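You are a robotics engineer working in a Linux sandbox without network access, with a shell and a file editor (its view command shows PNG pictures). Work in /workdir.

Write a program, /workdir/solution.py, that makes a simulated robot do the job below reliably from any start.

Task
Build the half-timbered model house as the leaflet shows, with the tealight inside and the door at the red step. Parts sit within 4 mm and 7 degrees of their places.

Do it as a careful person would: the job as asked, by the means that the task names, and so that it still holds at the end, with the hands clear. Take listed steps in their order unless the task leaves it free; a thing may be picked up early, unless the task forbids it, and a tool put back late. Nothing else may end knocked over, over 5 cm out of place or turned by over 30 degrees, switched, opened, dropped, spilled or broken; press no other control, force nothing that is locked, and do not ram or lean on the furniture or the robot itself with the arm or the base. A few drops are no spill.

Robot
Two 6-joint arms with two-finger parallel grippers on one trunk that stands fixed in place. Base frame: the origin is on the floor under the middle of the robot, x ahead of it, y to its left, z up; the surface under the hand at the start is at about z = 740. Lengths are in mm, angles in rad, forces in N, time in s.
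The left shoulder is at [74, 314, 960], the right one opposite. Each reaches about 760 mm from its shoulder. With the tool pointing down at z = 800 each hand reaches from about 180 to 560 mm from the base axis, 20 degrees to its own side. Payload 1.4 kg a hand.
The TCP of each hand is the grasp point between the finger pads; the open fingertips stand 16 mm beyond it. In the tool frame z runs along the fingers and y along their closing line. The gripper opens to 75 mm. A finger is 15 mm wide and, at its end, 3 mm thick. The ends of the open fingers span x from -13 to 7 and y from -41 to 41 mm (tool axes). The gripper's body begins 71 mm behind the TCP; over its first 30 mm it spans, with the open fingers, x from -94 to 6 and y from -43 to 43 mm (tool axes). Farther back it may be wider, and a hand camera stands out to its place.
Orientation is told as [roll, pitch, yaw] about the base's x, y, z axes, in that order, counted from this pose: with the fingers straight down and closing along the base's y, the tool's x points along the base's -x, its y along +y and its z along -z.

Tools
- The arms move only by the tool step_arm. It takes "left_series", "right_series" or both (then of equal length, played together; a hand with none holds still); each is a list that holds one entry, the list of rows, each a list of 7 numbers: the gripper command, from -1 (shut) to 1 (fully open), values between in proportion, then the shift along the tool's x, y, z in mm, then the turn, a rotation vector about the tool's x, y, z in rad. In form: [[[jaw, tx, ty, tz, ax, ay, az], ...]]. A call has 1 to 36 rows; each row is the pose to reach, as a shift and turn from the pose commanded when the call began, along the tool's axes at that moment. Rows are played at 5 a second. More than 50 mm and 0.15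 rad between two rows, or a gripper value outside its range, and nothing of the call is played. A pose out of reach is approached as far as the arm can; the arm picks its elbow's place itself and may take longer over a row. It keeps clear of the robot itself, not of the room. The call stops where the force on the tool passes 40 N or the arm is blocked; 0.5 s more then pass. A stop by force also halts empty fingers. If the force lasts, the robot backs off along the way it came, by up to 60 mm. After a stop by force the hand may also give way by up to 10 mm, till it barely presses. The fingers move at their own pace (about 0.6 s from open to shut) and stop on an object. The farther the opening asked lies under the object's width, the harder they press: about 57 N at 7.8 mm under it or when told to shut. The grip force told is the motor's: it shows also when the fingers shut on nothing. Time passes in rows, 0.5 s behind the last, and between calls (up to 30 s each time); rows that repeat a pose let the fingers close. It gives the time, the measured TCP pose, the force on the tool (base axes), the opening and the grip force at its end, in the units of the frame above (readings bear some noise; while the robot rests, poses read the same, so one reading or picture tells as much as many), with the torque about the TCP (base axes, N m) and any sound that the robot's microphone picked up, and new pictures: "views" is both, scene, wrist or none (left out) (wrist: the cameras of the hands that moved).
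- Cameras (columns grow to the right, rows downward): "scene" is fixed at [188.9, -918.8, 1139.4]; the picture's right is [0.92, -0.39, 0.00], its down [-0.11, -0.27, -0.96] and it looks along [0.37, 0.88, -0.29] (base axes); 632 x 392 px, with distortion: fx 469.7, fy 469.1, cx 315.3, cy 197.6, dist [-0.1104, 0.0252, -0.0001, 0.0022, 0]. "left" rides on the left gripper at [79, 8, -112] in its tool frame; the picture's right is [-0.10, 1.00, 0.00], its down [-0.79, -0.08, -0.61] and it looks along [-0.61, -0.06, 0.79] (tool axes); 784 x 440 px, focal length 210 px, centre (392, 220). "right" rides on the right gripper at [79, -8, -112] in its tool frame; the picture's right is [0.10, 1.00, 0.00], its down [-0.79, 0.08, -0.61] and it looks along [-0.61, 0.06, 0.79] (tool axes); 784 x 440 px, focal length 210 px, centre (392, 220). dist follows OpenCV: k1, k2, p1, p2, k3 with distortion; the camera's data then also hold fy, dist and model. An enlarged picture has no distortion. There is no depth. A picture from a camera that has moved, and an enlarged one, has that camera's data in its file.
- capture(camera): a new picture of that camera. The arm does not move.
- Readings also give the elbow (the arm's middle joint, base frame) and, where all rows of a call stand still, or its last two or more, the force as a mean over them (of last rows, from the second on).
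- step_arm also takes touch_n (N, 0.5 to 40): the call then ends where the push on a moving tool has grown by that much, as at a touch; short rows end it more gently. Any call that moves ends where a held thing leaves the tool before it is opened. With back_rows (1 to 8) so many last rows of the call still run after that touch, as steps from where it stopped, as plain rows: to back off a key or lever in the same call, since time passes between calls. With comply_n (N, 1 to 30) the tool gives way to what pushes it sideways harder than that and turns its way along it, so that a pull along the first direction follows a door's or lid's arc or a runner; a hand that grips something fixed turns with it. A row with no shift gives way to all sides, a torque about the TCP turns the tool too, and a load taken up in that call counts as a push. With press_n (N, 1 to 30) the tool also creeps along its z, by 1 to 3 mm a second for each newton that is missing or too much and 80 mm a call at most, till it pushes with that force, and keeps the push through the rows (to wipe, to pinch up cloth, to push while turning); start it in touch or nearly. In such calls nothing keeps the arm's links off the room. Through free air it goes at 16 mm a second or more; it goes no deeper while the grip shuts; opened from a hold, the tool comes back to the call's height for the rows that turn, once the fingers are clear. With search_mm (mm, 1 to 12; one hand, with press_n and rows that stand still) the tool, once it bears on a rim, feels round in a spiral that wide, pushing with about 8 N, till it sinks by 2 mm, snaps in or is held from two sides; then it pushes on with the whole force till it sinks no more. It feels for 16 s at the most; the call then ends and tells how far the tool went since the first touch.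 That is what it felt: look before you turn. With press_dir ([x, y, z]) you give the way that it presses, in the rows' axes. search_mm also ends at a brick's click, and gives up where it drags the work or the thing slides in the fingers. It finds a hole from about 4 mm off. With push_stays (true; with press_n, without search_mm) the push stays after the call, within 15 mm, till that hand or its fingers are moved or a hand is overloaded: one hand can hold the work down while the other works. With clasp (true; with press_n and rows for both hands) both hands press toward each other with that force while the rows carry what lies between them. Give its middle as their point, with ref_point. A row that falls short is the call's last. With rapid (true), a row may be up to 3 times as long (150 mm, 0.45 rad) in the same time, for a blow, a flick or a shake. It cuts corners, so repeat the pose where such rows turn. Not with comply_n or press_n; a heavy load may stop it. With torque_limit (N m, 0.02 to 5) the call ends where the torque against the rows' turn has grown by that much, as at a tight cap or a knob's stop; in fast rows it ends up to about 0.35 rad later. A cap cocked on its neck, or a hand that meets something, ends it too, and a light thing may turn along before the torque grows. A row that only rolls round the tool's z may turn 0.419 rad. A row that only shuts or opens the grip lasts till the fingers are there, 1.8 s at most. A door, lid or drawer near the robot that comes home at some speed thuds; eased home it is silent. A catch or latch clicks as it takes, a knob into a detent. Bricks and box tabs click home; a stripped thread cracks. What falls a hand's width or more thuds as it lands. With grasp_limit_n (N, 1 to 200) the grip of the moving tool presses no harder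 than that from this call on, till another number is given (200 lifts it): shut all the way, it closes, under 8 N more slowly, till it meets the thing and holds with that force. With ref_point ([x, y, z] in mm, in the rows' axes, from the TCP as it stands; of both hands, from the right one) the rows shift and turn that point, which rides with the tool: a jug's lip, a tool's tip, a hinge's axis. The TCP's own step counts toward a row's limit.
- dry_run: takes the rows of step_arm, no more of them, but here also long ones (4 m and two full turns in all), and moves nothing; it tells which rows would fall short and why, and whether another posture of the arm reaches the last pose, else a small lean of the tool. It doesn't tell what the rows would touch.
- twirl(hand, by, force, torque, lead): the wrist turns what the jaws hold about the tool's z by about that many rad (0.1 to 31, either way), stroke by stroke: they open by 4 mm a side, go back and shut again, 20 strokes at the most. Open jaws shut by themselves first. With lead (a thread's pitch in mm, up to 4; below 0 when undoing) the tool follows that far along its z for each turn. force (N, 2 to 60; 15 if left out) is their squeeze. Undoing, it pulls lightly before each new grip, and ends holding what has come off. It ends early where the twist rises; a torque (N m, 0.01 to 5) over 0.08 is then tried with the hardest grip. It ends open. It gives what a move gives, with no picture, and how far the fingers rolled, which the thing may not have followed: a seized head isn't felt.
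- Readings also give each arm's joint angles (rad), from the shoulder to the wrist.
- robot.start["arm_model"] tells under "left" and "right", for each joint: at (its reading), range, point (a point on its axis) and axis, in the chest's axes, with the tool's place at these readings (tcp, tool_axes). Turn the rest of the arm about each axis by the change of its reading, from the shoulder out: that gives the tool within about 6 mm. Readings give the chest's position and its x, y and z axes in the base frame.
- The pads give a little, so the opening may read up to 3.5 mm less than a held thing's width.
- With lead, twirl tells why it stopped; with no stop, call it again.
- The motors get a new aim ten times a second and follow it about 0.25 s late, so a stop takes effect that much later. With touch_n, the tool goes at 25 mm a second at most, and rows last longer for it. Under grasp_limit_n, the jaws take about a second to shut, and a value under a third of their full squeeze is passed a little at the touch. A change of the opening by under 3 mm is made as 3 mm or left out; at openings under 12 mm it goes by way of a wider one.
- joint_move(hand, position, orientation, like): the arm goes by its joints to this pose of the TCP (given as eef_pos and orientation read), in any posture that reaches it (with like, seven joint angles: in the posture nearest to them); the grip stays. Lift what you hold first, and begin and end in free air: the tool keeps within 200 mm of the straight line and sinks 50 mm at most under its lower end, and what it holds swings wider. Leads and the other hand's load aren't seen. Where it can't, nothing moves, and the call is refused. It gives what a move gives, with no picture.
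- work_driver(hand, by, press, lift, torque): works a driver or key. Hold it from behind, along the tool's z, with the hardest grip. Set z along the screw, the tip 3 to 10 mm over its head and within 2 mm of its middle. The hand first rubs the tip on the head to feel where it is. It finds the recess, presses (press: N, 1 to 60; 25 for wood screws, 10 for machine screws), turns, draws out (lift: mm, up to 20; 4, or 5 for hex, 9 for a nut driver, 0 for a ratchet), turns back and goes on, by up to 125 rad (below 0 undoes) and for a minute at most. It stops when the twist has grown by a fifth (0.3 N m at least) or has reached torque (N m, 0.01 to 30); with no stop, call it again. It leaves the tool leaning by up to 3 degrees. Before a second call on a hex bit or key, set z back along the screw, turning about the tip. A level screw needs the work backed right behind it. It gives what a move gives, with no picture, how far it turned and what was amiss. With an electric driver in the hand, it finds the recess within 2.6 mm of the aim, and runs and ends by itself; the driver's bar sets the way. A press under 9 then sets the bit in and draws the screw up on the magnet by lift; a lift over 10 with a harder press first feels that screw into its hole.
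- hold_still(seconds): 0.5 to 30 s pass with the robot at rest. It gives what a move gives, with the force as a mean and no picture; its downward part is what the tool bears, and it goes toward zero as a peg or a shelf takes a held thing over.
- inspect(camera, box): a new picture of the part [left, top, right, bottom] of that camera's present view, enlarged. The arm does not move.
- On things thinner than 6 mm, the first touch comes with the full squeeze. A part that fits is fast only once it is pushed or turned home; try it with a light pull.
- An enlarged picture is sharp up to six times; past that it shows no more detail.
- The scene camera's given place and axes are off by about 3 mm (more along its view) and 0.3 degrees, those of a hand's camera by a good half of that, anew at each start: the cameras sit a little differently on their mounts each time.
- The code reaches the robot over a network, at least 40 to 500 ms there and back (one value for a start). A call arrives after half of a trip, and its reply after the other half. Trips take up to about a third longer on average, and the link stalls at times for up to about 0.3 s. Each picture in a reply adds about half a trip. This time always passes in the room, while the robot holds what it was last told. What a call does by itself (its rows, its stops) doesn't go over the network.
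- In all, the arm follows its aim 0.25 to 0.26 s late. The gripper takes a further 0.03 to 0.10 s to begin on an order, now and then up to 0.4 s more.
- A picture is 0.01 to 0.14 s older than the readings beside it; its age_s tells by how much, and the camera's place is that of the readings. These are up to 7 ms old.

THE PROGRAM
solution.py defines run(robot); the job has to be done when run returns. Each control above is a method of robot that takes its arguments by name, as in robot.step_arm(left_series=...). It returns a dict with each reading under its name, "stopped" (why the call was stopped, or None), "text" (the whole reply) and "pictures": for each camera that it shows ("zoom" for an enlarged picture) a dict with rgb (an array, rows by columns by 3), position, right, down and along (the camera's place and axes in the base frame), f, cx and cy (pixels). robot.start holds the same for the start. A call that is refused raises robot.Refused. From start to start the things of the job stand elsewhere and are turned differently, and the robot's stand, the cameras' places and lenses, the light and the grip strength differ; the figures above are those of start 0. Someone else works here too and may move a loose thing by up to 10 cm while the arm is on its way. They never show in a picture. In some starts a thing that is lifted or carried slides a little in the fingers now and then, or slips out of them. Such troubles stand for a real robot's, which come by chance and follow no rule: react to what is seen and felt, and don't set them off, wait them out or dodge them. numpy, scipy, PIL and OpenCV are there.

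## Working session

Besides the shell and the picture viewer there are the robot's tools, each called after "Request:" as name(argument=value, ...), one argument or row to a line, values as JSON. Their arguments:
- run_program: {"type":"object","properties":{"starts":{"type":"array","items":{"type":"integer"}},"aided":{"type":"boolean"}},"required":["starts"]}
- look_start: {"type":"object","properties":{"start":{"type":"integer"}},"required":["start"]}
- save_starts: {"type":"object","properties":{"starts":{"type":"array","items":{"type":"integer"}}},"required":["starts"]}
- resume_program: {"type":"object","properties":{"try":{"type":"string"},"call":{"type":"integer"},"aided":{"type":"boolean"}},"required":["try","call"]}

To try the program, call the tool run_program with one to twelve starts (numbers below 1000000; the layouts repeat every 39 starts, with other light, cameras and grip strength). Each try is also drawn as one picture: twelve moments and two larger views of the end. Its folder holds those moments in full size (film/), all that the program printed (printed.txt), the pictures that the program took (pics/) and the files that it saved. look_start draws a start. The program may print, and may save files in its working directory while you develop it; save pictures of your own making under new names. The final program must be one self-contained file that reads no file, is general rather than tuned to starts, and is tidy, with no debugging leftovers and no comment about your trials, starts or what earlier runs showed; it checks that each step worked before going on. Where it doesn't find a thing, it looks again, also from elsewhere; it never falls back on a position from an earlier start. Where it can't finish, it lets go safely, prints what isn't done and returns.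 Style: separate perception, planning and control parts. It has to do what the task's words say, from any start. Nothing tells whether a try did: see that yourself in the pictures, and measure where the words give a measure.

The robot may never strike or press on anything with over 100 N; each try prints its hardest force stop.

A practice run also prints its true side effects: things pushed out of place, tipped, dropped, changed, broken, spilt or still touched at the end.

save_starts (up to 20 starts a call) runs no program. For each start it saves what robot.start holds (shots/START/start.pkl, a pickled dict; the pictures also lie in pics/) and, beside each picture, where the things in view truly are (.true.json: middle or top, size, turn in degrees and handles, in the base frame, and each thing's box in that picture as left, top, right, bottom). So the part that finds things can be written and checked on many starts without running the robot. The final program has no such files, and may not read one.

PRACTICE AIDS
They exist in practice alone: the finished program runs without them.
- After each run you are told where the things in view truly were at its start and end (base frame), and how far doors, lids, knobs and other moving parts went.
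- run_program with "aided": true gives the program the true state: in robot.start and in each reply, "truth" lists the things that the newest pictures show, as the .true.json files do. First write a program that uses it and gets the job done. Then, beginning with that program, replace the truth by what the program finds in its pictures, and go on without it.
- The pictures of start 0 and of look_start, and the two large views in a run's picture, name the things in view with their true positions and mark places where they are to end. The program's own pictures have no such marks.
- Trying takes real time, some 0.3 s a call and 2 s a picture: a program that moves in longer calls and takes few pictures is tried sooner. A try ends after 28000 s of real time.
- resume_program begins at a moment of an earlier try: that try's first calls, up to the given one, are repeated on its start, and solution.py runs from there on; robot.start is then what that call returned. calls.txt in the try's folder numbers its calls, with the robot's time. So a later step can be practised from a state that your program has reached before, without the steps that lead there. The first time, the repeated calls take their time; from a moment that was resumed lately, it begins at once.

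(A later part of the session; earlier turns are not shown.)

```bash
cd /workdir && cat src/40_world.py src/45_sight.py
```

```text
# ======================================================================
# Perception: one Kalman filter over the arms' errors and the poses of all things
# ======================================================================

OFFSET_ERROR = np.array([1.5, 3.5, 4.0, 3.0, 2.0, 1.5]) * DEG  # of each joint's reading
FLEX_ERROR = np.array([0.0, 2.0, 2.0, 2.0, 2.0, 0.0]) * DEG  # under the hand's weight
PLAY_ERROR = np.array([0.2, 0.12, 0.12, 0.12, 0.25, 0.25]) * DEG
FIT_FLOOR = spread([0.12] * 3, [0.12 * DEG] * 3)  # what no picture tells better
RANGE_FLOOR = 0.005  # likewise for a distance from the camera, as a share of it
ON_TABLE = spread(150, 150, 0.3, 0.1 * DEG, 0.1 * DEG, 1.0)


def lying_doubt(place):
    """The doubt about a thing that lies somewhere on the table, in its own axes."""
    turn = adjoint(pose(rotation=place[:3, :3].T))
    return turn @ ON_TABLE @ turn.T


class Node:
    """A frame with an uncertain pose on its support: the room (None), a hand or a thing."""

    def __init__(self, support, place, slot):
        self.support, self.place, self.slot = support, place, slot

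    @property
    def pose(self):
        return self.place if self.support is None else self.support.pose @ self.place

    def jacobian(self, size):
        """How the filter's states move the frame, as twists in the base frame."""
        out = np.zeros((6, size)) if self.support is None else self.support.jacobian(size)
        out[:, self.slot] += adjoint(self.pose)
        return out

    def correct(self, change):
        self.place = self.place @ twist_pose(change[self.slot])


class Thing(Node):
    def __init__(self, kind, support, place, slot):
        super().__init__(support, place, slot)
        self.kind, self.seat = kind, None  # its goal, once it is built in
        self.futile = set()  # the shoves that hardly moved it

    @property
    def built(self):
        return self.seat is not None

    @property
    def known(self):
        return self.pose[2, 3] > 0


class Hand:
    """An arm's readings, and its offsets, flex and play, which lead from them to the truth."""

    def __init__(self, name, slot):
        self.name, self.side, self.slot = name, 1 if name == "right" else -1, slot
        self.errors = np.zeros(18)
        self.support = self.camera = self.tint = None
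        self.read_joints, self.opening = np.zeros(6), FULL_OPENING

    def loads(self, q):
        """The lever that the hand's weight has on each joint, in 300 mm."""
        points, axes, tool = chain(q, self.side)
        arms = apply(tool, (-44, 0, -110))[..., None, :] - points
        return (arms[..., 0] * axes[..., 1] - arms[..., 1] * axes[..., 0]) / 300

    def effects(self, q):
        """The joint errors that each state causes in this posture."""
        return np.hstack([np.eye(6), np.diag(self.loads(q)), np.eye(6)])

    def error_at(self, q):
        return self.errors[:6] + self.loads(q) * self.errors[6:12] + self.errors[12:]

    def reading_for(self, q):
        """What the joints read when they truly stand at these angles."""
        return q - self.error_at(q - self.error_at(q))

    def update(self):
        self.joints = self.read_joints + self.error_at(self.read_joints)
        self.pose = forward(self.joints, self.side)

    def jacobian(self, size):
        points, axes, _ = chain(self.joints, self.side)
        out = np.zeros((6, size))
        out[:, self.slot] = np.vstack([np.cross(points, axes).T, axes.T]) @ self.effects(self.read_joints)
        return out

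    def correct(self, change):
        self.errors = self.errors + change[self.slot]
        self.update()


class World:
    def __init__(self):
        self.covariance = np.zeros((0, 0))
        self.nodes, self.things, self.hands = [], [], []

    def new_slot(self, covariance):
        size = len(self.covariance)
        self.covariance = np.pad(self.covariance, (0, len(covariance)))
        self.covariance[size:, size:] = covariance
        return slice(size, size + len(covariance))

    def add_hand(self, name):
        hand = Hand(name, None)
        covariance = spread(OFFSET_ERROR, FLEX_ERROR, PLAY_ERROR)
        # The tool is turned by degrees, but displaced by some millimetres only.
        for q in (np.array([0.3, 0.4, 1.4, 1.3, 1.57, 0.0]), np.array([0.0, 0.9, 1.1, 0.7, 1.57, 0.0])):
            shift = tool_jacobian(q, hand.side)[:3] @ hand.effects(q)
            spreading = covariance @ shift.T
            covariance -= spreading @ np.linalg.solve(shift @ spreading + 7.0 ** 2 * np.eye(3), spreading.T)
        hand.slot = self.new_slot(covariance)
        self.nodes.append(hand)
        self.hands.append(hand)
        return hand

    def add_camera(self, support, place, covariance):
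        self.nodes.append(Node(support, place, self.new_slot(covariance)))
        return self.nodes[-1]

    def add_thing(self, kind, support, place, covariance):
        self.things.append(Thing(kind, support, place, self.new_slot(covariance)))
        self.nodes.append(self.things[-1])
        return self.things[-1]

    def take_readings(self, hand, joints, opening):
        """After a move, the play in the joints is in part a new one."""
        travel = np.abs(joints - hand.read_joints)
        if travel.max() > 1e-4:
            kept = np.exp(-travel / 0.5 - 0.15 * np.minimum(travel / 0.004, 1))
            play = np.arange(hand.slot.stop - 6, hand.slot.stop)
            self.covariance[play] *= kept[:, None]
            self.covariance[:, play] *= kept
            self.covariance[play, play] += (1 - kept ** 2) * PLAY_ERROR ** 2
            hand.errors[-6:] *= kept
        hand.read_joints, hand.opening = joints, opening
        hand.update()

    def relative_jacobian(self, node, other):
        """How the states move a frame against another, as twists in the frame itself."""
        size = len(self.covariance)
        return adjoint(inverse(node.pose)) @ (node.jacobian(size) - (0 if other is None else other.jacobian(size)))

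    def doubt(self, node, other):
        jacobian = self.relative_jacobian(node, other)
        return jacobian @ self.covariance @ jacobian.T

    def loosen(self, node, covariance):
        self.covariance[node.slot, node.slot] += covariance

    def reset(self, node, support, place, covariance):
        """Forgets what was known of a pose."""
        node.support, node.place = support, place
        self.covariance[node.slot] = self.covariance[:, node.slot] = 0
        self.loosen(node, covariance)

    def hand_over(self, node, support):
        """Lets a thing ride on another support from now on, where it is."""
        change = np.eye(len(self.covariance))
        change[node.slot] = self.relative_jacobian(node, support)
        node.place = node.pose if support is None else inverse(support.pose) @ node.pose
        node.support = support
        self.covariance = change @ self.covariance @ change.T

    def absorb(self, node, other, place, information, pull=None):
        """Takes in a measurement of a frame's pose in another frame."""
        pull = np.zeros(6) if pull is None else pull
        applied = np.zeros(len(self.covariance))
        for _ in range(4):
            jacobian = self.relative_jacobian(node, other)
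            believed = node.pose if other is None else inverse(other.pose) @ node.pose
            miss = pose_twist(inverse(believed) @ place) + jacobian @ applied
            spreading = self.covariance @ jacobian.T
            gain = spreading @ np.linalg.inv(np.eye(6) + information @ jacobian @ spreading)
            change = gain @ (information @ miss + pull) - applied
            for each in self.nodes:
                each.correct(change)
            applied += change
            if np.abs(jacobian @ change * [1, 1, 1, 100, 100, 100]).max() < 1.5:
                break
        self.covariance -= gain @ information @ spreading.T
        self.covariance = (self.covariance + self.covariance.T) / 2

    def absorb_fit(self, thing, camera, fit):
        """Takes in a fit, no surer than the floor allows about the middle of what was seen."""
        middle = fit.edges.rows[:, :3].mean(0)
        lever, ray = adjoint(pose(middle)), np.r_[RANGE_FLOOR * (middle - inverse(fit.place)[:3, 3]), 0, 0, 0]
        soften = np.linalg.inv(np.eye(6) + fit.information @ lever @ (FIT_FLOOR + np.outer(ray, ray)) @ lever.T)
        self.absorb(thing, camera, fit.place, soften @ fit.information, soften @ fit.pull)

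    def riders(self, support):
        return [thing for thing in self.things if thing.support is support]

    def carriers(self, kind):
        """The built parts on which a kind of part comes to rest."""
        return [thing for thing in self.things if thing.built and kind in CARRIERS and thing.kind is CARRIERS[kind][0]]

    def seat_pose(self, kind, goal):
        """Where a part's goal lies, given how the parts that carry it really stand."""
        carriers = self.carriers(kind) if goal.final else []
        if not carriers:
            return goal.pose
        meant, found = (np.vstack([apply(place, CARRIERS[kind][1]) for place in places])[:, :2] @ (1, 1j)
                        for places in zip(*((each.seat.place, each.place) for each in carriers)))
        turn = np.angle(np.vdot(meant - meant.mean(), found - found.mean()))
        shift = found.mean() - np.exp(1j * turn) * meant.mean()
        return goal.support.pose @ flat_pose(shift.real, shift.imag, 0, turn) @ goal.place

    def group(self, thing):
        """A thing together with all that stands on it."""
        return Group([(thing.kind.shape, np.eye(4))] + [(rider.kind.shape, rider.place) for rider in self.riders(thing)])
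# ======================================================================
# Perception: keeping the world up to date from the hands' cameras
# ======================================================================

WORK_AREA = np.array([[110.0, -700.0], [950.0, 800.0]])
GOOD_FIT = 0.42
GOOD_MATCH = 0.3


def in_work_area(positions):
    return ((positions > WORK_AREA[0]) & (positions < WORK_AREA[1])).all(-1)


class View:
    """A picture from a hand's camera, with the readings that belong to it."""

    def __init__(self, picture, hand):
        self.picture, self.hand = picture, hand
        self.readings = hand.read_joints, hand.opening
        if hand.tint is None:
            hand.tint = table_tint(self.picture)

    def colours(self):
        return ColourView(self.picture, self.hand.tint)


class Sight:
    def __init__(self, world):
        self.world = world

    @contextlib.contextmanager
    def through(self, view):
        """Puts the hand where it was for this view, and gives its camera."""
        now = view.hand.read_joints, view.hand.opening
        self.world.take_readings(view.hand, *view.readings)
        yield view.hand.camera
        self.world.take_readings(view.hand, *now)

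    def bodies(self, camera, without=()):
        """The robot and the known things, posed in a camera's frame."""
        back = inverse(camera.pose)
        out = [(thing.kind.shape, back @ thing.pose) for thing in self.world.things if thing not in without]
        for hand in self.world.hands:
            out += [(shape, back @ hand.pose @ place) for shape, place in hand_bodies(hand.opening, FINGER_SHADES)
                    if shape is not CAMERA_MOUNT or camera is not hand.camera]
            out += [(LINK_BALL, back @ pose(centre)) for centre in link_balls(chain(hand.joints, hand.side)[0])[:-2]]
        return out + [(STAND, back)]

    def fit(self, view, thing, covariance=None):
        """Fits a thing, with all that stands on it, to a view."""
        camera = view.hand.camera
        if covariance is None:
            covariance = 1.5 * self.world.doubt(thing, camera) + spread([0.4] * 3, [0.3 * DEG] * 3)
        others = self.bodies(camera, [thing] + self.world.riders(thing)) + [(TABLE_TOP, inverse(camera.pose))]
        return fit_edges(view.picture, self.world.group(thing), inverse(camera.pose) @ thing.pose, covariance, others)

    def follow(self, view, thing, leeway=None, least=GOOD_FIT):
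        """Measures a thing near where it is believed to be, or within some leeway.

        Tells whether it is there; None if too little of it shows.
        """
        with self.through(view) as camera:
            fit = self.fit(view, thing)
            if fit.count < 30:
                return None
            if leeway is not None:
                wide = self.fit(view, thing, self.world.doubt(thing, camera) + leeway + spread([0.4] * 3, [0.3 * DEG] * 3))
                if wide.count >= 30 and wide.quality > max(fit.quality + 0.07, least):
                    self.world.loosen(thing, leeway)
                    fit = wide
            if fit.quality < least:
                return False
            self.world.absorb_fit(thing, camera, fit)
        return True

    def candidates(self, view, thing, templates, allowed):
        with self.through(view) as camera:
            known = self.bodies(camera, [thing] + self.world.riders(thing))
            view.colours.aim(camera.pose, silhouette(view.picture, known, 2))
            return [(score, place, view) for template in templates
                    for score, place in view.colours.search(template, allowed)]

    def try_candidate(self, view, thing, place):
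        """Fits a thing near a pose that its colours suggest; also gives the match of its colours there."""
        with self.through(view) as camera:
            self.world.reset(thing, None, place, lying_doubt(place))
            covariance = self.world.doubt(thing, camera)
            middle = thing.kind.shape.middle
            ray = unit(middle - apply(inverse(place), camera.pose[:3, 3]))
            across = (np.eye(3) - np.outer(ray, ray)) @ np.c_[np.eye(3), -skew(middle)]
            told = np.vstack([across / 4.0, np.r_[0, 0, 0, place[2, :3]] * thing.kind.shape.radius / 5.0])
            return self.fit(view, thing, np.linalg.inv(np.linalg.inv(covariance) + told.T @ told))

    def find(self, views, thing, allowed=in_work_area, rests=None):
        """Searches the views for a thing on the table, and tells whether it was found."""
        rests = rests or [pose((0, 0, TABLE_Z + thing.kind.stand))]
        before = thing.support, thing.place
        templates = [Template(self.world.group(thing), rest, 2 * np.pi / (len(thing.kind.turns) if rest[2, 2] > 0.99 else 1))
                     for rest in rests]
        found = [each for view in views for each in self.candidates(view, thing, templates, allowed)]
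        found.sort(key=lambda each: -each[0])
        best = (0.0,)
        for score, place, view in found[:6]:
            if score < GOOD_MATCH or score + 0.7 < best[0]:
                break
            for turn in (0, np.pi)[:1 + (thing.kind in LOPSIDED)]:
                turned = pose(place[:3, 3], rot_z(turn) @ place[:3, :3])
                fit = self.try_candidate(view, thing, turned)
                if fit.quality > GOOD_FIT and score + fit.quality > best[0]:
                    best = score + fit.quality, turned, view, fit
        if len(best) == 1:
            self.world.reset(thing, *before, ON_TABLE)
            return False
        _, place, view, fit = best
        with self.through(view) as camera:
            self.world.reset(thing, None, place, lying_doubt(place))
            self.world.absorb_fit(thing, camera, fit)
        for other in views:
            if other is not view:
                self.follow(other, thing, least=0.55)
        return True


class Camera:
    """Takes enlarged pictures with a hand's camera."""

    def __init__(self, robot, world, hand):
        self.robot, self.world, self.hand = robot, world, hand
        self.full = Picture(robot.start["pictures"][hand.name])
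        self.mount = inverse(forward(hand.read_joints, hand.side)) @ self.full.told
        hand.camera = world.add_camera(hand, self.mount, spread([2] * 3, [0.2 * DEG] * 3))

    def view(self, box):
        picture = Picture(self.robot.inspect(camera=self.hand.name, box=[int(edge) for edge in box])["pictures"]["zoom"])
        self.world.take_readings(self.hand, joints_for(picture.told @ inverse(self.mount), self.hand.side), self.hand.opening)
        return View(picture, self.hand)

    def wide_view(self):
        width, height = self.full.size
        return self.view(np.array([0.194, 0, 0.806, 0.614]) * (width, height, width, height))

    def view_of(self, points, margin=12.0):
        """A view that just holds some points, with a margin in mm."""
        local = apply(inverse(self.hand.camera.pose), points)
        local[:, 2] = np.maximum(local[:, 2], 30)
        pixels, rims = self.full.project(local), self.full.f * margin / local[:, 2:]
        low, high = np.maximum((pixels - rims).min(0), 0), np.minimum((pixels + rims).max(0), self.full.size)
        half = self.full.size / 2 * np.clip(((high - low) / self.full.size).max(), 1 / 6, 1)
        middle = np.clip((low + high) / 2, half, self.full.size - half)
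        return self.view(np.r_[middle - half, middle + half])
```

```bash
cd /workdir && cat src/50_room.py src/56_shove.py src/57_site.py
```

```text
# ======================================================================
# Planning: keeping clear of things
# ======================================================================

TRAVEL_GAP = 15.0
SPARE_GAP = 22.0  # on top of that, where it costs no long detour
LINK_GAP = 55.0
NEAR = 10.0  # clearances beyond this are all as good
PILLAR = Shape([prism(circle(65, sides=8), -110, 130, HAND)])
JOINT_WEIGHTS = np.array([450.0, 450.0, 350.0, 250.0, 200.0, 150.0])  # mm of travel for one rad


def raise_to_top(heights, shape, place):
    """Raises a height map to the top of a shape."""
    for solid in shape.solids:
        corners = apply(place, solid.corners)
        (i0, j0), (i1, j1) = cells_of(corners.min(0) - CELL), cells_of(corners.max(0) + CELL) + 1
        normals = solid.planes[:, :3] @ place[:3, :3].T
        offsets = solid.planes[:, 3] + normals @ place[:3, 3] + 0.55 * CELL * np.hypot(*normals[:, :2].T)
        rise = np.where(np.abs(normals[:, 2]) < 1e-6, 1e-6, normals[:, 2])
        levels = (offsets - MAP_POINTS[i0:i1, j0:j1] @ normals[:, :2].T) / rise
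        top = levels[..., rise > 0].min(-1, initial=corners[:, 2].max())
        bottom = levels[..., rise < 0].max(-1, initial=corners[:, 2].min())
        heights[i0:i1, j0:j1] = np.maximum(heights[i0:i1, j0:j1], np.where(top >= bottom, top, 0))


def probe_depth(probing, probed, places):
    """How near the edges of one shape, at these poses in another's frame, come to that other."""
    points = apply(places, probing.probes).reshape(-1, 3)
    points = points[((points > probed.low - NEAR) & (points < probed.high + NEAR)).all(1)]
    return probed.depths(points).min() if len(points) else NEAR


def clearance(movers, tools, bodies):
    """How near shapes that ride on the tool come to the bodies, over these poses of the tool."""
    least = NEAR
    for shape, inner in movers:
        places = tools @ inner
        corners = apply(places, shape.corners)
        low, high = corners.min((0, 1)) - NEAR, corners.max((0, 1)) + NEAR
        for body in bodies:
            if (body.low < high).all() and (body.high > low).all():
                within = body.back @ places
                least = min(least, probe_depth(shape, body.shape, within), probe_depth(body.shape, shape, inverse(within)))
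                if least < 0:
                    return least
    return least


def cover_of(movers):
    return np.vstack([apply(inner, shape.cover) for shape, inner in movers])


class Body:
    """A shape that stands still."""

    def __init__(self, shape, place):
        self.shape, self.place, self.back = shape, place, inverse(place)
        corners = apply(place, shape.corners)
        self.low, self.high = corners.min(0), corners.max(0)


class Room:
    """What one arm has to keep clear of: exactly near things, and by height maps on the way."""

    def __init__(self, hand, floor, bodies, heights=None):
        self.hand, self.floor, self.bodies = hand, floor, bodies
        self.heights = floor.copy() if heights is None else heights
        for body in bodies if heights is None else ():
            raise_to_top(self.heights, body.shape, body.place)

    def including(self, body):
        heights = self.heights.copy()
        raise_to_top(heights, body.shape, body.place)
        return Room(self.hand, self.floor, self.bodies + [body], heights)

    def hand_ceiling(self):
        heights = self.heights.copy()
        raise_to_top(heights, PILLAR, pose(arm_base(self.hand.side)))
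        return cv2.dilate(heights, disc(TRAVEL_GAP)) + TRAVEL_GAP

    def link_ceiling(self):
        return cv2.dilate(self.heights, disc(LINK_GAP)) + LINK_GAP

    def link_headroom(self, points):
        balls = link_balls(points)
        return (balls[..., 2] - look_up(self.link_ceiling, balls)).min(-1)

    def headroom(self, q, cover):
        """How far the arm, and these points on its tool, stay above what travel has to clear."""
        points, _, tools = chain(q, self.hand.side)
        moved = apply(tools, cover)
        return np.minimum((moved[..., 2] - look_up(self.hand_ceiling, moved)).min(-1), self.link_headroom(points))

    def floor_clearance(self, movers, tools):
        moved = apply(tools, cover_of(movers))
        corners = apply(tools, np.vstack([apply(inner, shape.corners) for shape, inner in movers]))
        return min((moved[..., 2] - look_up(self.floor, moved)).min(), corners[..., 2].min() - TABLE_Z)

    def way_to_free_air(self, tool, guided, direction, cover, least):
        """Offsets that lead the tool by a guided shift, and then along a direction, into free air."""
        first = np.linspace(0, 1, 2 + int(np.linalg.norm(guided) / 15))[:, None] * guided
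        offsets = np.vstack([first, guided + np.arange(6, 220, 6)[:, None] * direction])
        q = joints_for(shifted(tool, offsets), self.hand.side)
        within = np.cumprod(joint_room(self.hand.reading_for(q)) > 0).sum()
        earliest = len(first) - 1 + int(np.ceil(least / 6))
        if within <= earliest:
            return None
        free = np.flatnonzero(self.headroom(q[earliest:within], cover) >= 0)
        if not len(free) or self.link_headroom(chain(q[0], self.hand.side)[0]) < -8:
            return None
        return offsets[:earliest + free[0] + 1], len(first) - 1

    def stopovers(self, start, goal, rng):
        """Postures through which a route may lead: some over each of its ends, and some at random."""
        side, nodes = self.hand.side, []
        for end in (start, goal):
            tool = forward(end, side)
            outward = unit((tool[:3, 3] - arm_base(side)) * (1, 1, 0))
            offsets = [UP * rise + outward * reach for rise in (40, 90, 150, 220) for reach in (0, -0.7 * rise, 0.5 * rise)]
            nodes += list(joints_for(shifted(tool, offsets), side)) + list(end - np.outer((0.12, 0.3, 0.5), np.eye(6)[1]))
        shares = np.clip(rng.uniform(-0.4, 1.4, (120, 1)), 0, 1)
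        jitter = rng.normal(size=(120, 6)) * [0.15, 0.2, 0.3, 0.3, 0.15, 0.2] + [0, -0.45, 0.1, 0.05, 0, 0]
        nodes = np.vstack([nodes, start + shares * (goal - start) + jitter * rng.uniform(0.4, 1.5, (120, 1))])
        return np.clip(nodes, JOINT_LOW + 0.1, JOINT_HIGH - 0.1)

    def route(self, start, goal, cover, rng):
        """Corners of a path in joint angles, and how deep it dips below the travel clearance."""
        ends = np.array([start, goal])
        allowance = np.minimum(self.headroom(ends, cover), 0)

        def dips(a, b):
            """How far a straight piece lies under the clearance that it needs, and under the one it should have."""
            for spacing in (45, 12):
                q = np.linspace(a, b, int(np.linalg.norm((b - a) * JOINT_WEIGHTS) / spacing) + 3)
                from_ends = np.linalg.norm((q[:, None] - ends) * JOINT_WEIGHTS, axis=2)
                wanted = [np.where(from_ends < 50, allowance, 0).min(1) - 1, np.minimum(0.2 * from_ends.min(1) - 6, SPARE_GAP)]
                lack = np.maximum(wanted - self.headroom(q, cover), 0).max(1)
                if lack[0] > 0:
                    break
            return lack

        if dips(start, goal).max() < 3:
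            return [start, goal], 0.0
        nodes = self.stopovers(start, goal, rng)
        nodes = np.vstack([ends, nodes[self.headroom(nodes, cover) > 8][:60]])
        lengths = np.linalg.norm((nodes[:, None] - nodes) * JOINT_WEIGHTS, axis=2) + 30
        known = {}
        while True:
            previous = dijkstra(lengths, indices=1, return_predecessors=True)[1]
            path = [0]
            while path[-1] != 1:
                path.append(previous[path[-1]])
            edges = [tuple(sorted(edge)) for edge in zip(path, path[1:])]
            fresh = [edge for edge in edges if edge not in known]
            if not fresh:
                return list(nodes[path]), max(known[edge][0] for edge in edges)
            for i, j in fresh:
                known[i, j] = dips(nodes[i], nodes[j])
                lengths[i, j] = lengths[j, i] = lengths[i, j] + known[i, j] @ (400, 8)
# ======================================================================
# Planning: shoving a thing over the table with the shut fingertips
# ======================================================================

SHOVE_LENGTHS = (40.0, 85.0)
SHOVE_SHARES = np.linspace(0, 1, 7)
SHOVE_GAP = 4.0  # from the fingertips to the wall before they push
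YAW_STEPS = 48
TIPS = np.vstack([finger.outline[finger.outline[:, 2] > -35][::2, :3] for finger in FINGERS.values()])
SHOVE_TURNS = np.array([rot_y(-lean * DEG) @ rot_x(tilt * DEG) @ rot_z(roll * DEG) @ FINGERS_DOWN
                        for lean in range(-10, 71, 10) for tilt in (-20, 0, 20) for roll in range(-90, 91, 45)])


class Shoves:
    """Where each shove takes a kind of thing, in its own frame: positions as complex numbers, and yaws."""

    def __init__(self, kind):
        rows = [(point, heading, wall, length) for point, heading, wall in kind.shoves for length in SHOVE_LENGTHS]
        self.points, self.headings, self.walls, self.lengths = (np.array(column, float) for column in zip(*rows))
        radius = 0.85 * np.linalg.norm(kind.hull.high[:2])  # at which the table's friction acts
        contacts, ways = self.points[:, 0] + 1j * self.points[:, 1], np.exp(1j * self.headings)
        spins = (contacts.conj() * ways).imag / radius ** 2 + 1e-9
        self.yaws = np.outer(spins * self.lengths / np.abs(ways + 1j * spins * contacts), SHOVE_SHARES)
        self.spots = (ways / (1j * spins))[:, None] * (np.exp(1j * self.yaws) - 1)

    def path(self, number):
        spots = self.spots[number]
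        return pose(np.c_[spots.real, spots.imag, 0 * SHOVE_SHARES], rot_z(self.yaws[number]))


shoves_for = functools.cache(Shoves)


class Shove:
    """One hand's shove. The thing's path and the tool's poses are given in the thing's first frame."""

    def __init__(self, hand, thing, number, tools, tip, approach, retreat):
        shoves = shoves_for(thing.kind)
        self.hand, self.thing, self.contact = hand, thing, number // len(SHOVE_LENGTHS)
        self.path, self.on_top = shoves.path(number), shoves.walls[number] == 0
        self.tools, self.tip, self.approach, self.retreat = tools, tip, approach, retreat


def shove_tools(hand, thing, number):
    """For each turn of the tool: its poses along a shove, the same drawn back from the wall, and its touching point."""
    shoves = shoves_for(thing.kind)
    path, wall = thing.pose @ shoves.path(number), shoves.walls[number]
    contacts = apply(path, shoves.points[number])
    ways = path[:, :3, :3] @ rot_z(shoves.headings[number])[:, 0]
    outward = contacts[0] - arm_base(hand.side)
    turns = rot_z(np.arctan2(outward[1], outward[0])) @ SHOVE_TURNS
    points = TIPS @ np.swapaxes(turns, 1, 2)
    lowest = points[..., 2].min(1)
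    ahead = np.where(points[..., 2] < lowest[:, None] + max(wall, 0.7), points @ ways[0] * (wall > 0), -np.inf)
    touching = ahead > ahead.max(1, keepdims=True) - 1
    touch = (points * touching[..., None]).sum(1) / touching.sum(1)[:, None]
    tools = pose(contacts[:, None] - np.c_[touch[:, :2], lowest], turns)
    return tools, shifted(tools, 1.5 * UP - SHOVE_GAP * (wall > 0) * ways[:, None]), np.einsum("ni,nij->nj", touch, turns)


def rough_shove_costs(room, tools):
    costs = np.maximum(station_costs(room, tools[0], UP, 0), station_costs(room, tools[-1], UP, 0))
    return costs + 1.5 * (1 + tools[0, :, 2, 2]) / (1 - np.cos(45 * DEG))


def hand_for_shove(rooms, thing, number):
    """The best way to carry out a shove; None if neither hand can."""
    options = []
    for room in (each for each in rooms if (each.hand, number // len(SHOVE_LENGTHS)) not in thing.futile):
        tools, apart, tips = shove_tools(room.hand, thing, number)
        costs = rough_shove_costs(room, tools)
        options += [(costs[k], room, tools[:, k], apart[:, k], tips[k]) for k in np.flatnonzero(np.isfinite(costs))]
    for _, room, tools, apart, tip in sorted(options, key=lambda option: option[0])[:8]:
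        if min(clearance(hand_bodies(0), tools, room.bodies), room.floor_clearance(hand_bodies(0)[2:], tools)) > 5:
            places = thing.pose @ shoves_for(thing.kind).path(number)
            legs = [empty_leg(room, Body(thing.kind.hull, places[k]), apart[k], [(0.0, 0.0)]) for k in (0, -1)]
            if np.isfinite(legs[0].cost + legs[1].cost):
                return Shove(room.hand, thing, number, inverse(thing.pose) @ np.r_[apart[:1], tools[1:]], tip, *legs)
    return None


class Leeway:
    """How much room a kind of thing has on the table, at each position and yaw."""

    def __init__(self, free, kind):
        corners = cv2.convexHull(np.float32(kind.hull.corners[:, :2]))[:, 0] @ (1, 1j)
        rim = np.concatenate([np.linspace(a, b, int(abs(b - a) / 16) + 2) for a, b in zip(corners, np.roll(corners, 1))])
        size, maps = int(np.abs(rim).max() / CELL) + 1, []
        for yaw in np.arange(YAW_STEPS) * 2 * np.pi / YAW_STEPS:
            cells, kernel = np.round(rim * np.exp(1j * yaw) / CELL) + size * (1 + 1j), np.zeros((2 * size + 1,) * 2, np.uint8)
            kernel[cells.real.astype(int), cells.imag.astype(int)] = 1
            maps.append(cv2.erode(np.uint8(np.minimum(free, 255)), kernel))
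        self.maps = np.array(maps)

    def at(self, spots, yaws):
        cells = cells_of(np.stack([spots.real, spots.imag], -1))
        steps = np.rint(yaws * YAW_STEPS / (2 * np.pi)).astype(int) % YAW_STEPS
        return self.maps[steps, cells[..., 0], cells[..., 1]].astype(float)


class Outcomes:
    """Places to which a few shoves bring a thing, each with its effort and the shoves that lead there."""

    def __init__(self, thing, leeway, firsts, rounds, region):
        shoves, self.thing = shoves_for(thing.kind), thing
        spots, yaws = np.array([complex(*thing.pose[:2, 3])]), np.array([yaw_of(thing.pose)])
        efforts, self.routes = np.zeros(1), np.full((1, rounds), -1)
        least_gap, frontier = min(leeway.at(spots, yaws)[0] - 3, 15), np.zeros(1, int)
        for step in range(rounds):
            parents, numbers = (grid.ravel() for grid in np.meshgrid(frontier, firsts if step == 0 else range(len(shoves.spots))))
            new_spots = spots[parents, None] + np.exp(1j * yaws[parents, None]) * shoves.spots[numbers, 2::2]
            new_yaws = yaws[parents, None] + shoves.yaws[numbers, 2::2]
            gaps = leeway.at(new_spots, new_yaws).min(1)
            new_efforts = efforts[parents] + 0.5 + shoves.lengths[numbers] / 400 + np.maximum(30 - gaps, 0) / 40
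            new_efforts += 1.0 * (shoves.walls[numbers] == 0)
            good = np.flatnonzero((gaps >= least_gap) & region(new_spots[:, -1]))
            good = good[np.argsort(new_efforts[good])]
            known, routes = len(spots), self.routes[parents[good]]
            routes[:, step] = numbers[good]
            spots, yaws, efforts = np.r_[spots, new_spots[good, -1]], np.r_[yaws, new_yaws[good, -1]], np.r_[efforts, new_efforts[good]]
            keys = np.round(spots / 16) + 100 * np.round(yaws % (2 * np.pi) / (8 * DEG))
            kept = np.sort(np.unique(keys, return_index=True)[1])
            spots, yaws, efforts, self.routes = spots[kept], yaws[kept], efforts[kept], np.r_[self.routes, routes][kept]
            frontier = np.random.default_rng(0).permutation(np.arange(known, len(kept)))[:1200]
        self.places = pose(np.c_[spots.real, spots.imag, np.full(len(spots), thing.pose[2, 3])], rot_z(yaws))
        self.efforts, self.gaps = efforts, leeway.at(spots, yaws)

    def sweep(self, number):
        """The poses through which the thing passes on the way to one of the places."""
        places = [self.thing.pose]
        for shove in self.routes[number][self.routes[number] >= 0]:
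            places += list(places[-1] @ shoves_for(self.thing.kind).path(shove)[2::2])
        return np.array(places)


def possible_shoves(rooms, thing):
    return {number: shove for number in range(len(shoves_for(thing.kind).spots))
            if (shove := hand_for_shove(rooms, thing, number))}


def plan_fetch(planner, thing):
    """A shove toward a place where a part is easier to take; None if there is none."""
    if thing.support is not None or thing.pose[2, 2] < 0.99 or not thing.kind.shoves:
        return None
    rooms = [planner.room(hand, [thing]) for hand in planner.world.hands]
    shoves = possible_shoves(rooms, thing)
    leeway = Leeway(planner.free_table(planner.standing([thing]), 0), thing.kind)
    outcomes = Outcomes(thing, leeway, np.array(list(shoves), int), 2, lambda spots: spots.real > 230)
    reach = np.min([np.hypot(*(outcomes.places[:, :2, 3] - arm_base(room.hand.side)[:2]).T) for room in rooms], 0)
    totals = outcomes.efforts + np.maximum(reach - 560, 0) / 60
    singles = np.flatnonzero(outcomes.routes[:, 1] < 0)
    tried = np.unique(np.r_[0, singles[np.argsort(totals[singles])[:30]], np.argsort(totals + outcomes.efforts * -0.7)[:25]])
    totals = [totals[k] + min(12, *(Takings(room, thing.kind, outcomes.places[k], 0.0).least_cost() for room in rooms))
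              for k in tried]
    return shoves.get(outcomes.routes[tried[np.argmin(totals)], 0])
# ======================================================================
# Planning: where the house is built, and where the cameras look from
# ======================================================================

HOUSE_ROOM = Shape([block(-115, 115, -90, 90, 0, 245, WOOD)])
DEMANDING = (PLASTER_PANEL, BRICK_PANEL, WINDOW_PANEL, DOOR_PANEL, FRAME, GABLE, RIDGE, ROOF)
CLEARING_COST = 3.0


@functools.cache
def seat_tools(kind):
    """For each seat of a kind: the grips with which the hand clears the house, and their tool poses over the seat."""
    grips, bodies, out = grips_for(kind), [], []
    for step in LEAFLET:
        bodies += [Body(each.hull, place) for each, place in step]
        for seat in (place for each, place in step if each is kind):
            others = [body for body in bodies if body.place is not seat]
            ways = [(number, seat @ turn @ grips.tools[number]) for turn in kind.turns for number in np.flatnonzero(grips.usual)]
            numbers, tools = zip(*(way for way in ways
                                   if clearance(hand_bodies(grips.widths[way[0]] + 11), way[1][None], others) > 3))
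            out.append((np.array(numbers), shifted(np.array(tools), seat[:3, 2] * (45 if kind is ROOF else free_height(kind.depth)))))
    return out


def site_costs(planner, sites):
    """How hard the house would be to build with the plinth at each site."""
    total = np.zeros(len(sites))
    for kind in DEMANDING:
        things = [thing for thing in planner.world.things if thing.kind is kind and thing.known]
        grips = grips_for(kind)
        over_table = apply(grips.tools, HAND_CORNERS)[..., 2].min(1) + kind.stand > 6
        anew = np.where(over_table, grips.costs + 2 * REGRASP_COST, np.inf)
        costs = np.full((len(sites), len(seat_tools(kind)), len(things)), 25.0)
        for hand, takings in zip(planner.world.hands, zip(*map(planner.takings, things))):
            taking = np.array([np.minimum(each.costs, anew) for each in takings])
            for seat, (numbers, tools) in enumerate(seat_tools(kind)):
                setting = posture_costs(hand, sites[:, None] @ tools, 0.03)
                costs[:, seat] = np.minimum(costs[:, seat], (1.5 * setting[:, None] + taking[:, numbers]).min(-1))
        total += [matrix[linear_sum_assignment(matrix)].sum() for matrix in costs]
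    return total


def best_sites(planner, plinth, shoves, without):
    """Some of the sites that shoves lead to, the best first: each with its cost, its first shove and the way there."""
    leeway = Leeway(planner.free_table(planner.standing([plinth] + without), 25), PLINTH)
    outcomes = Outcomes(plinth, leeway, np.array(list(shoves), int), 7,
                        lambda spots: (spots.real < max(450, plinth.pose[0, 3] + 20)) & (np.abs(spots.imag - 30) < 220))
    efforts = outcomes.efforts + np.maximum(45 - outcomes.gaps, 0) / 12
    luck = np.random.default_rng(0).gumbel(size=len(efforts))
    tried = np.r_[0, np.argsort(0.7 * efforts + np.abs(outcomes.places[:, 0, 3] - 310) / 25 - luck)[:250]]
    totals = efforts[tried] + site_costs(planner, outcomes.places[tried]) - 1.0 * (tried == 0)
    return [(totals[k], shoves.get(outcomes.routes[tried[k], 0]), outcomes.sweep(tried[k])) for k in np.argsort(totals)[:40]]


def plan_site(planner, plinth):
    """The next step toward a site where the arms reach the whole house: a shove, a transfer that clears the way, or None."""
    shoves = possible_shoves([planner.room(hand, [plinth]) for hand in planner.world.hands], plinth)
    cost, shove, sweep = best_sites(planner, plinth, shoves, [])[0]
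    loose = [thing for thing in planner.world.things if thing.support is None and thing.known and thing.kind.holds]
    options = []
    for free_cost, _, way in best_sites(planner, plinth, shoves, loose):
        in_the_way = [thing for thing in loose
                      if clearance([(PLINTH.hull, np.eye(4))], way[1:], [Body(thing.kind.hull, thing.pose)]) < NEAR] if len(way) > 1 else []
        if in_the_way:
            options.append((free_cost + CLEARING_COST * len(in_the_way), in_the_way, way))
    for free_cost, in_the_way, way in sorted(options, key=lambda option: option[0])[:3]:
        kept_free = [Body(PLINTH.hull, place) for place in way] + [Body(HOUSE_ROOM, way[-1])]
        transfer = free_cost < cost and planner.clearing(in_the_way[0], kept_free)
        if transfer:
            return transfer, way[-1]
    return shove, sweep[-1]


def viewpoint(room, cover, target, distance, elevation, penalty=None, seed=0):
    """Joint angles from which the hand's camera has a free view of a point."""
    hand, rng, count = room.hand, np.random.default_rng(seed), 5000
    distances = distance * rng.uniform(0.8, 1.3, count)
    elevations = np.clip(elevation + rng.normal(0, 0.2, count), 0.25, 1.5)
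    aside = rng.uniform((-0.6, 0.3), (0.6, 0.55), (count, 2))  # of the point in the picture, away from the fingers
    toward = rot_z(rng.uniform(-np.pi, np.pi, count)) @ rot_y(np.pi / 2 + elevations)
    turns = toward @ rot_z(np.pi / 2 + rng.normal(0, 0.7, count)) @ rot_y(aside[:, 0]) @ rot_x(-aside[:, 1])
    q = joints_for(pose(target - toward[:, :, 2] * distances[:, None], turns) @ inverse(hand.camera.place), hand.side)
    costs = 3 * np.log(distances / distance) ** 2 + 3 * (elevations - elevation) ** 2 + 0.3 * (q[:, 4] - np.pi / 2) ** 2
    near = joint_room(q) > 0.2
    q, costs = q[near], costs[near]
    costs += np.linalg.norm((q - hand.joints) * JOINT_WEIGHTS, axis=1) / 1500 + (0 if penalty is None else penalty(q))
    best = np.argsort(costs)[:150]
    best = best[room.headroom(q[best], cover) > 25] if len(best) else best
    return q[best[0]] if len(best) else None


def waiting_joints(room, house):
    """A posture out of the other arm's way, with the house in view."""
    side = room.hand.side

    def in_the_way(q):
        points, _, tools = chain(q, side)
        spots = np.concatenate([points[:, 2:5], apply(tools, HAND_CORNERS), tools[:, None, :3, 3]], 1)
        return np.maximum(300 + side * spots[..., 1].T, 0).max(0) / 30 + np.maximum(tools[:, 0, 3] - 380, 0) / 100

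    return viewpoint(room, cover_of(hand_bodies(FULL_OPENING)), apply(house, (0, 0, 125)), 450, 30 * DEG, in_the_way)
```

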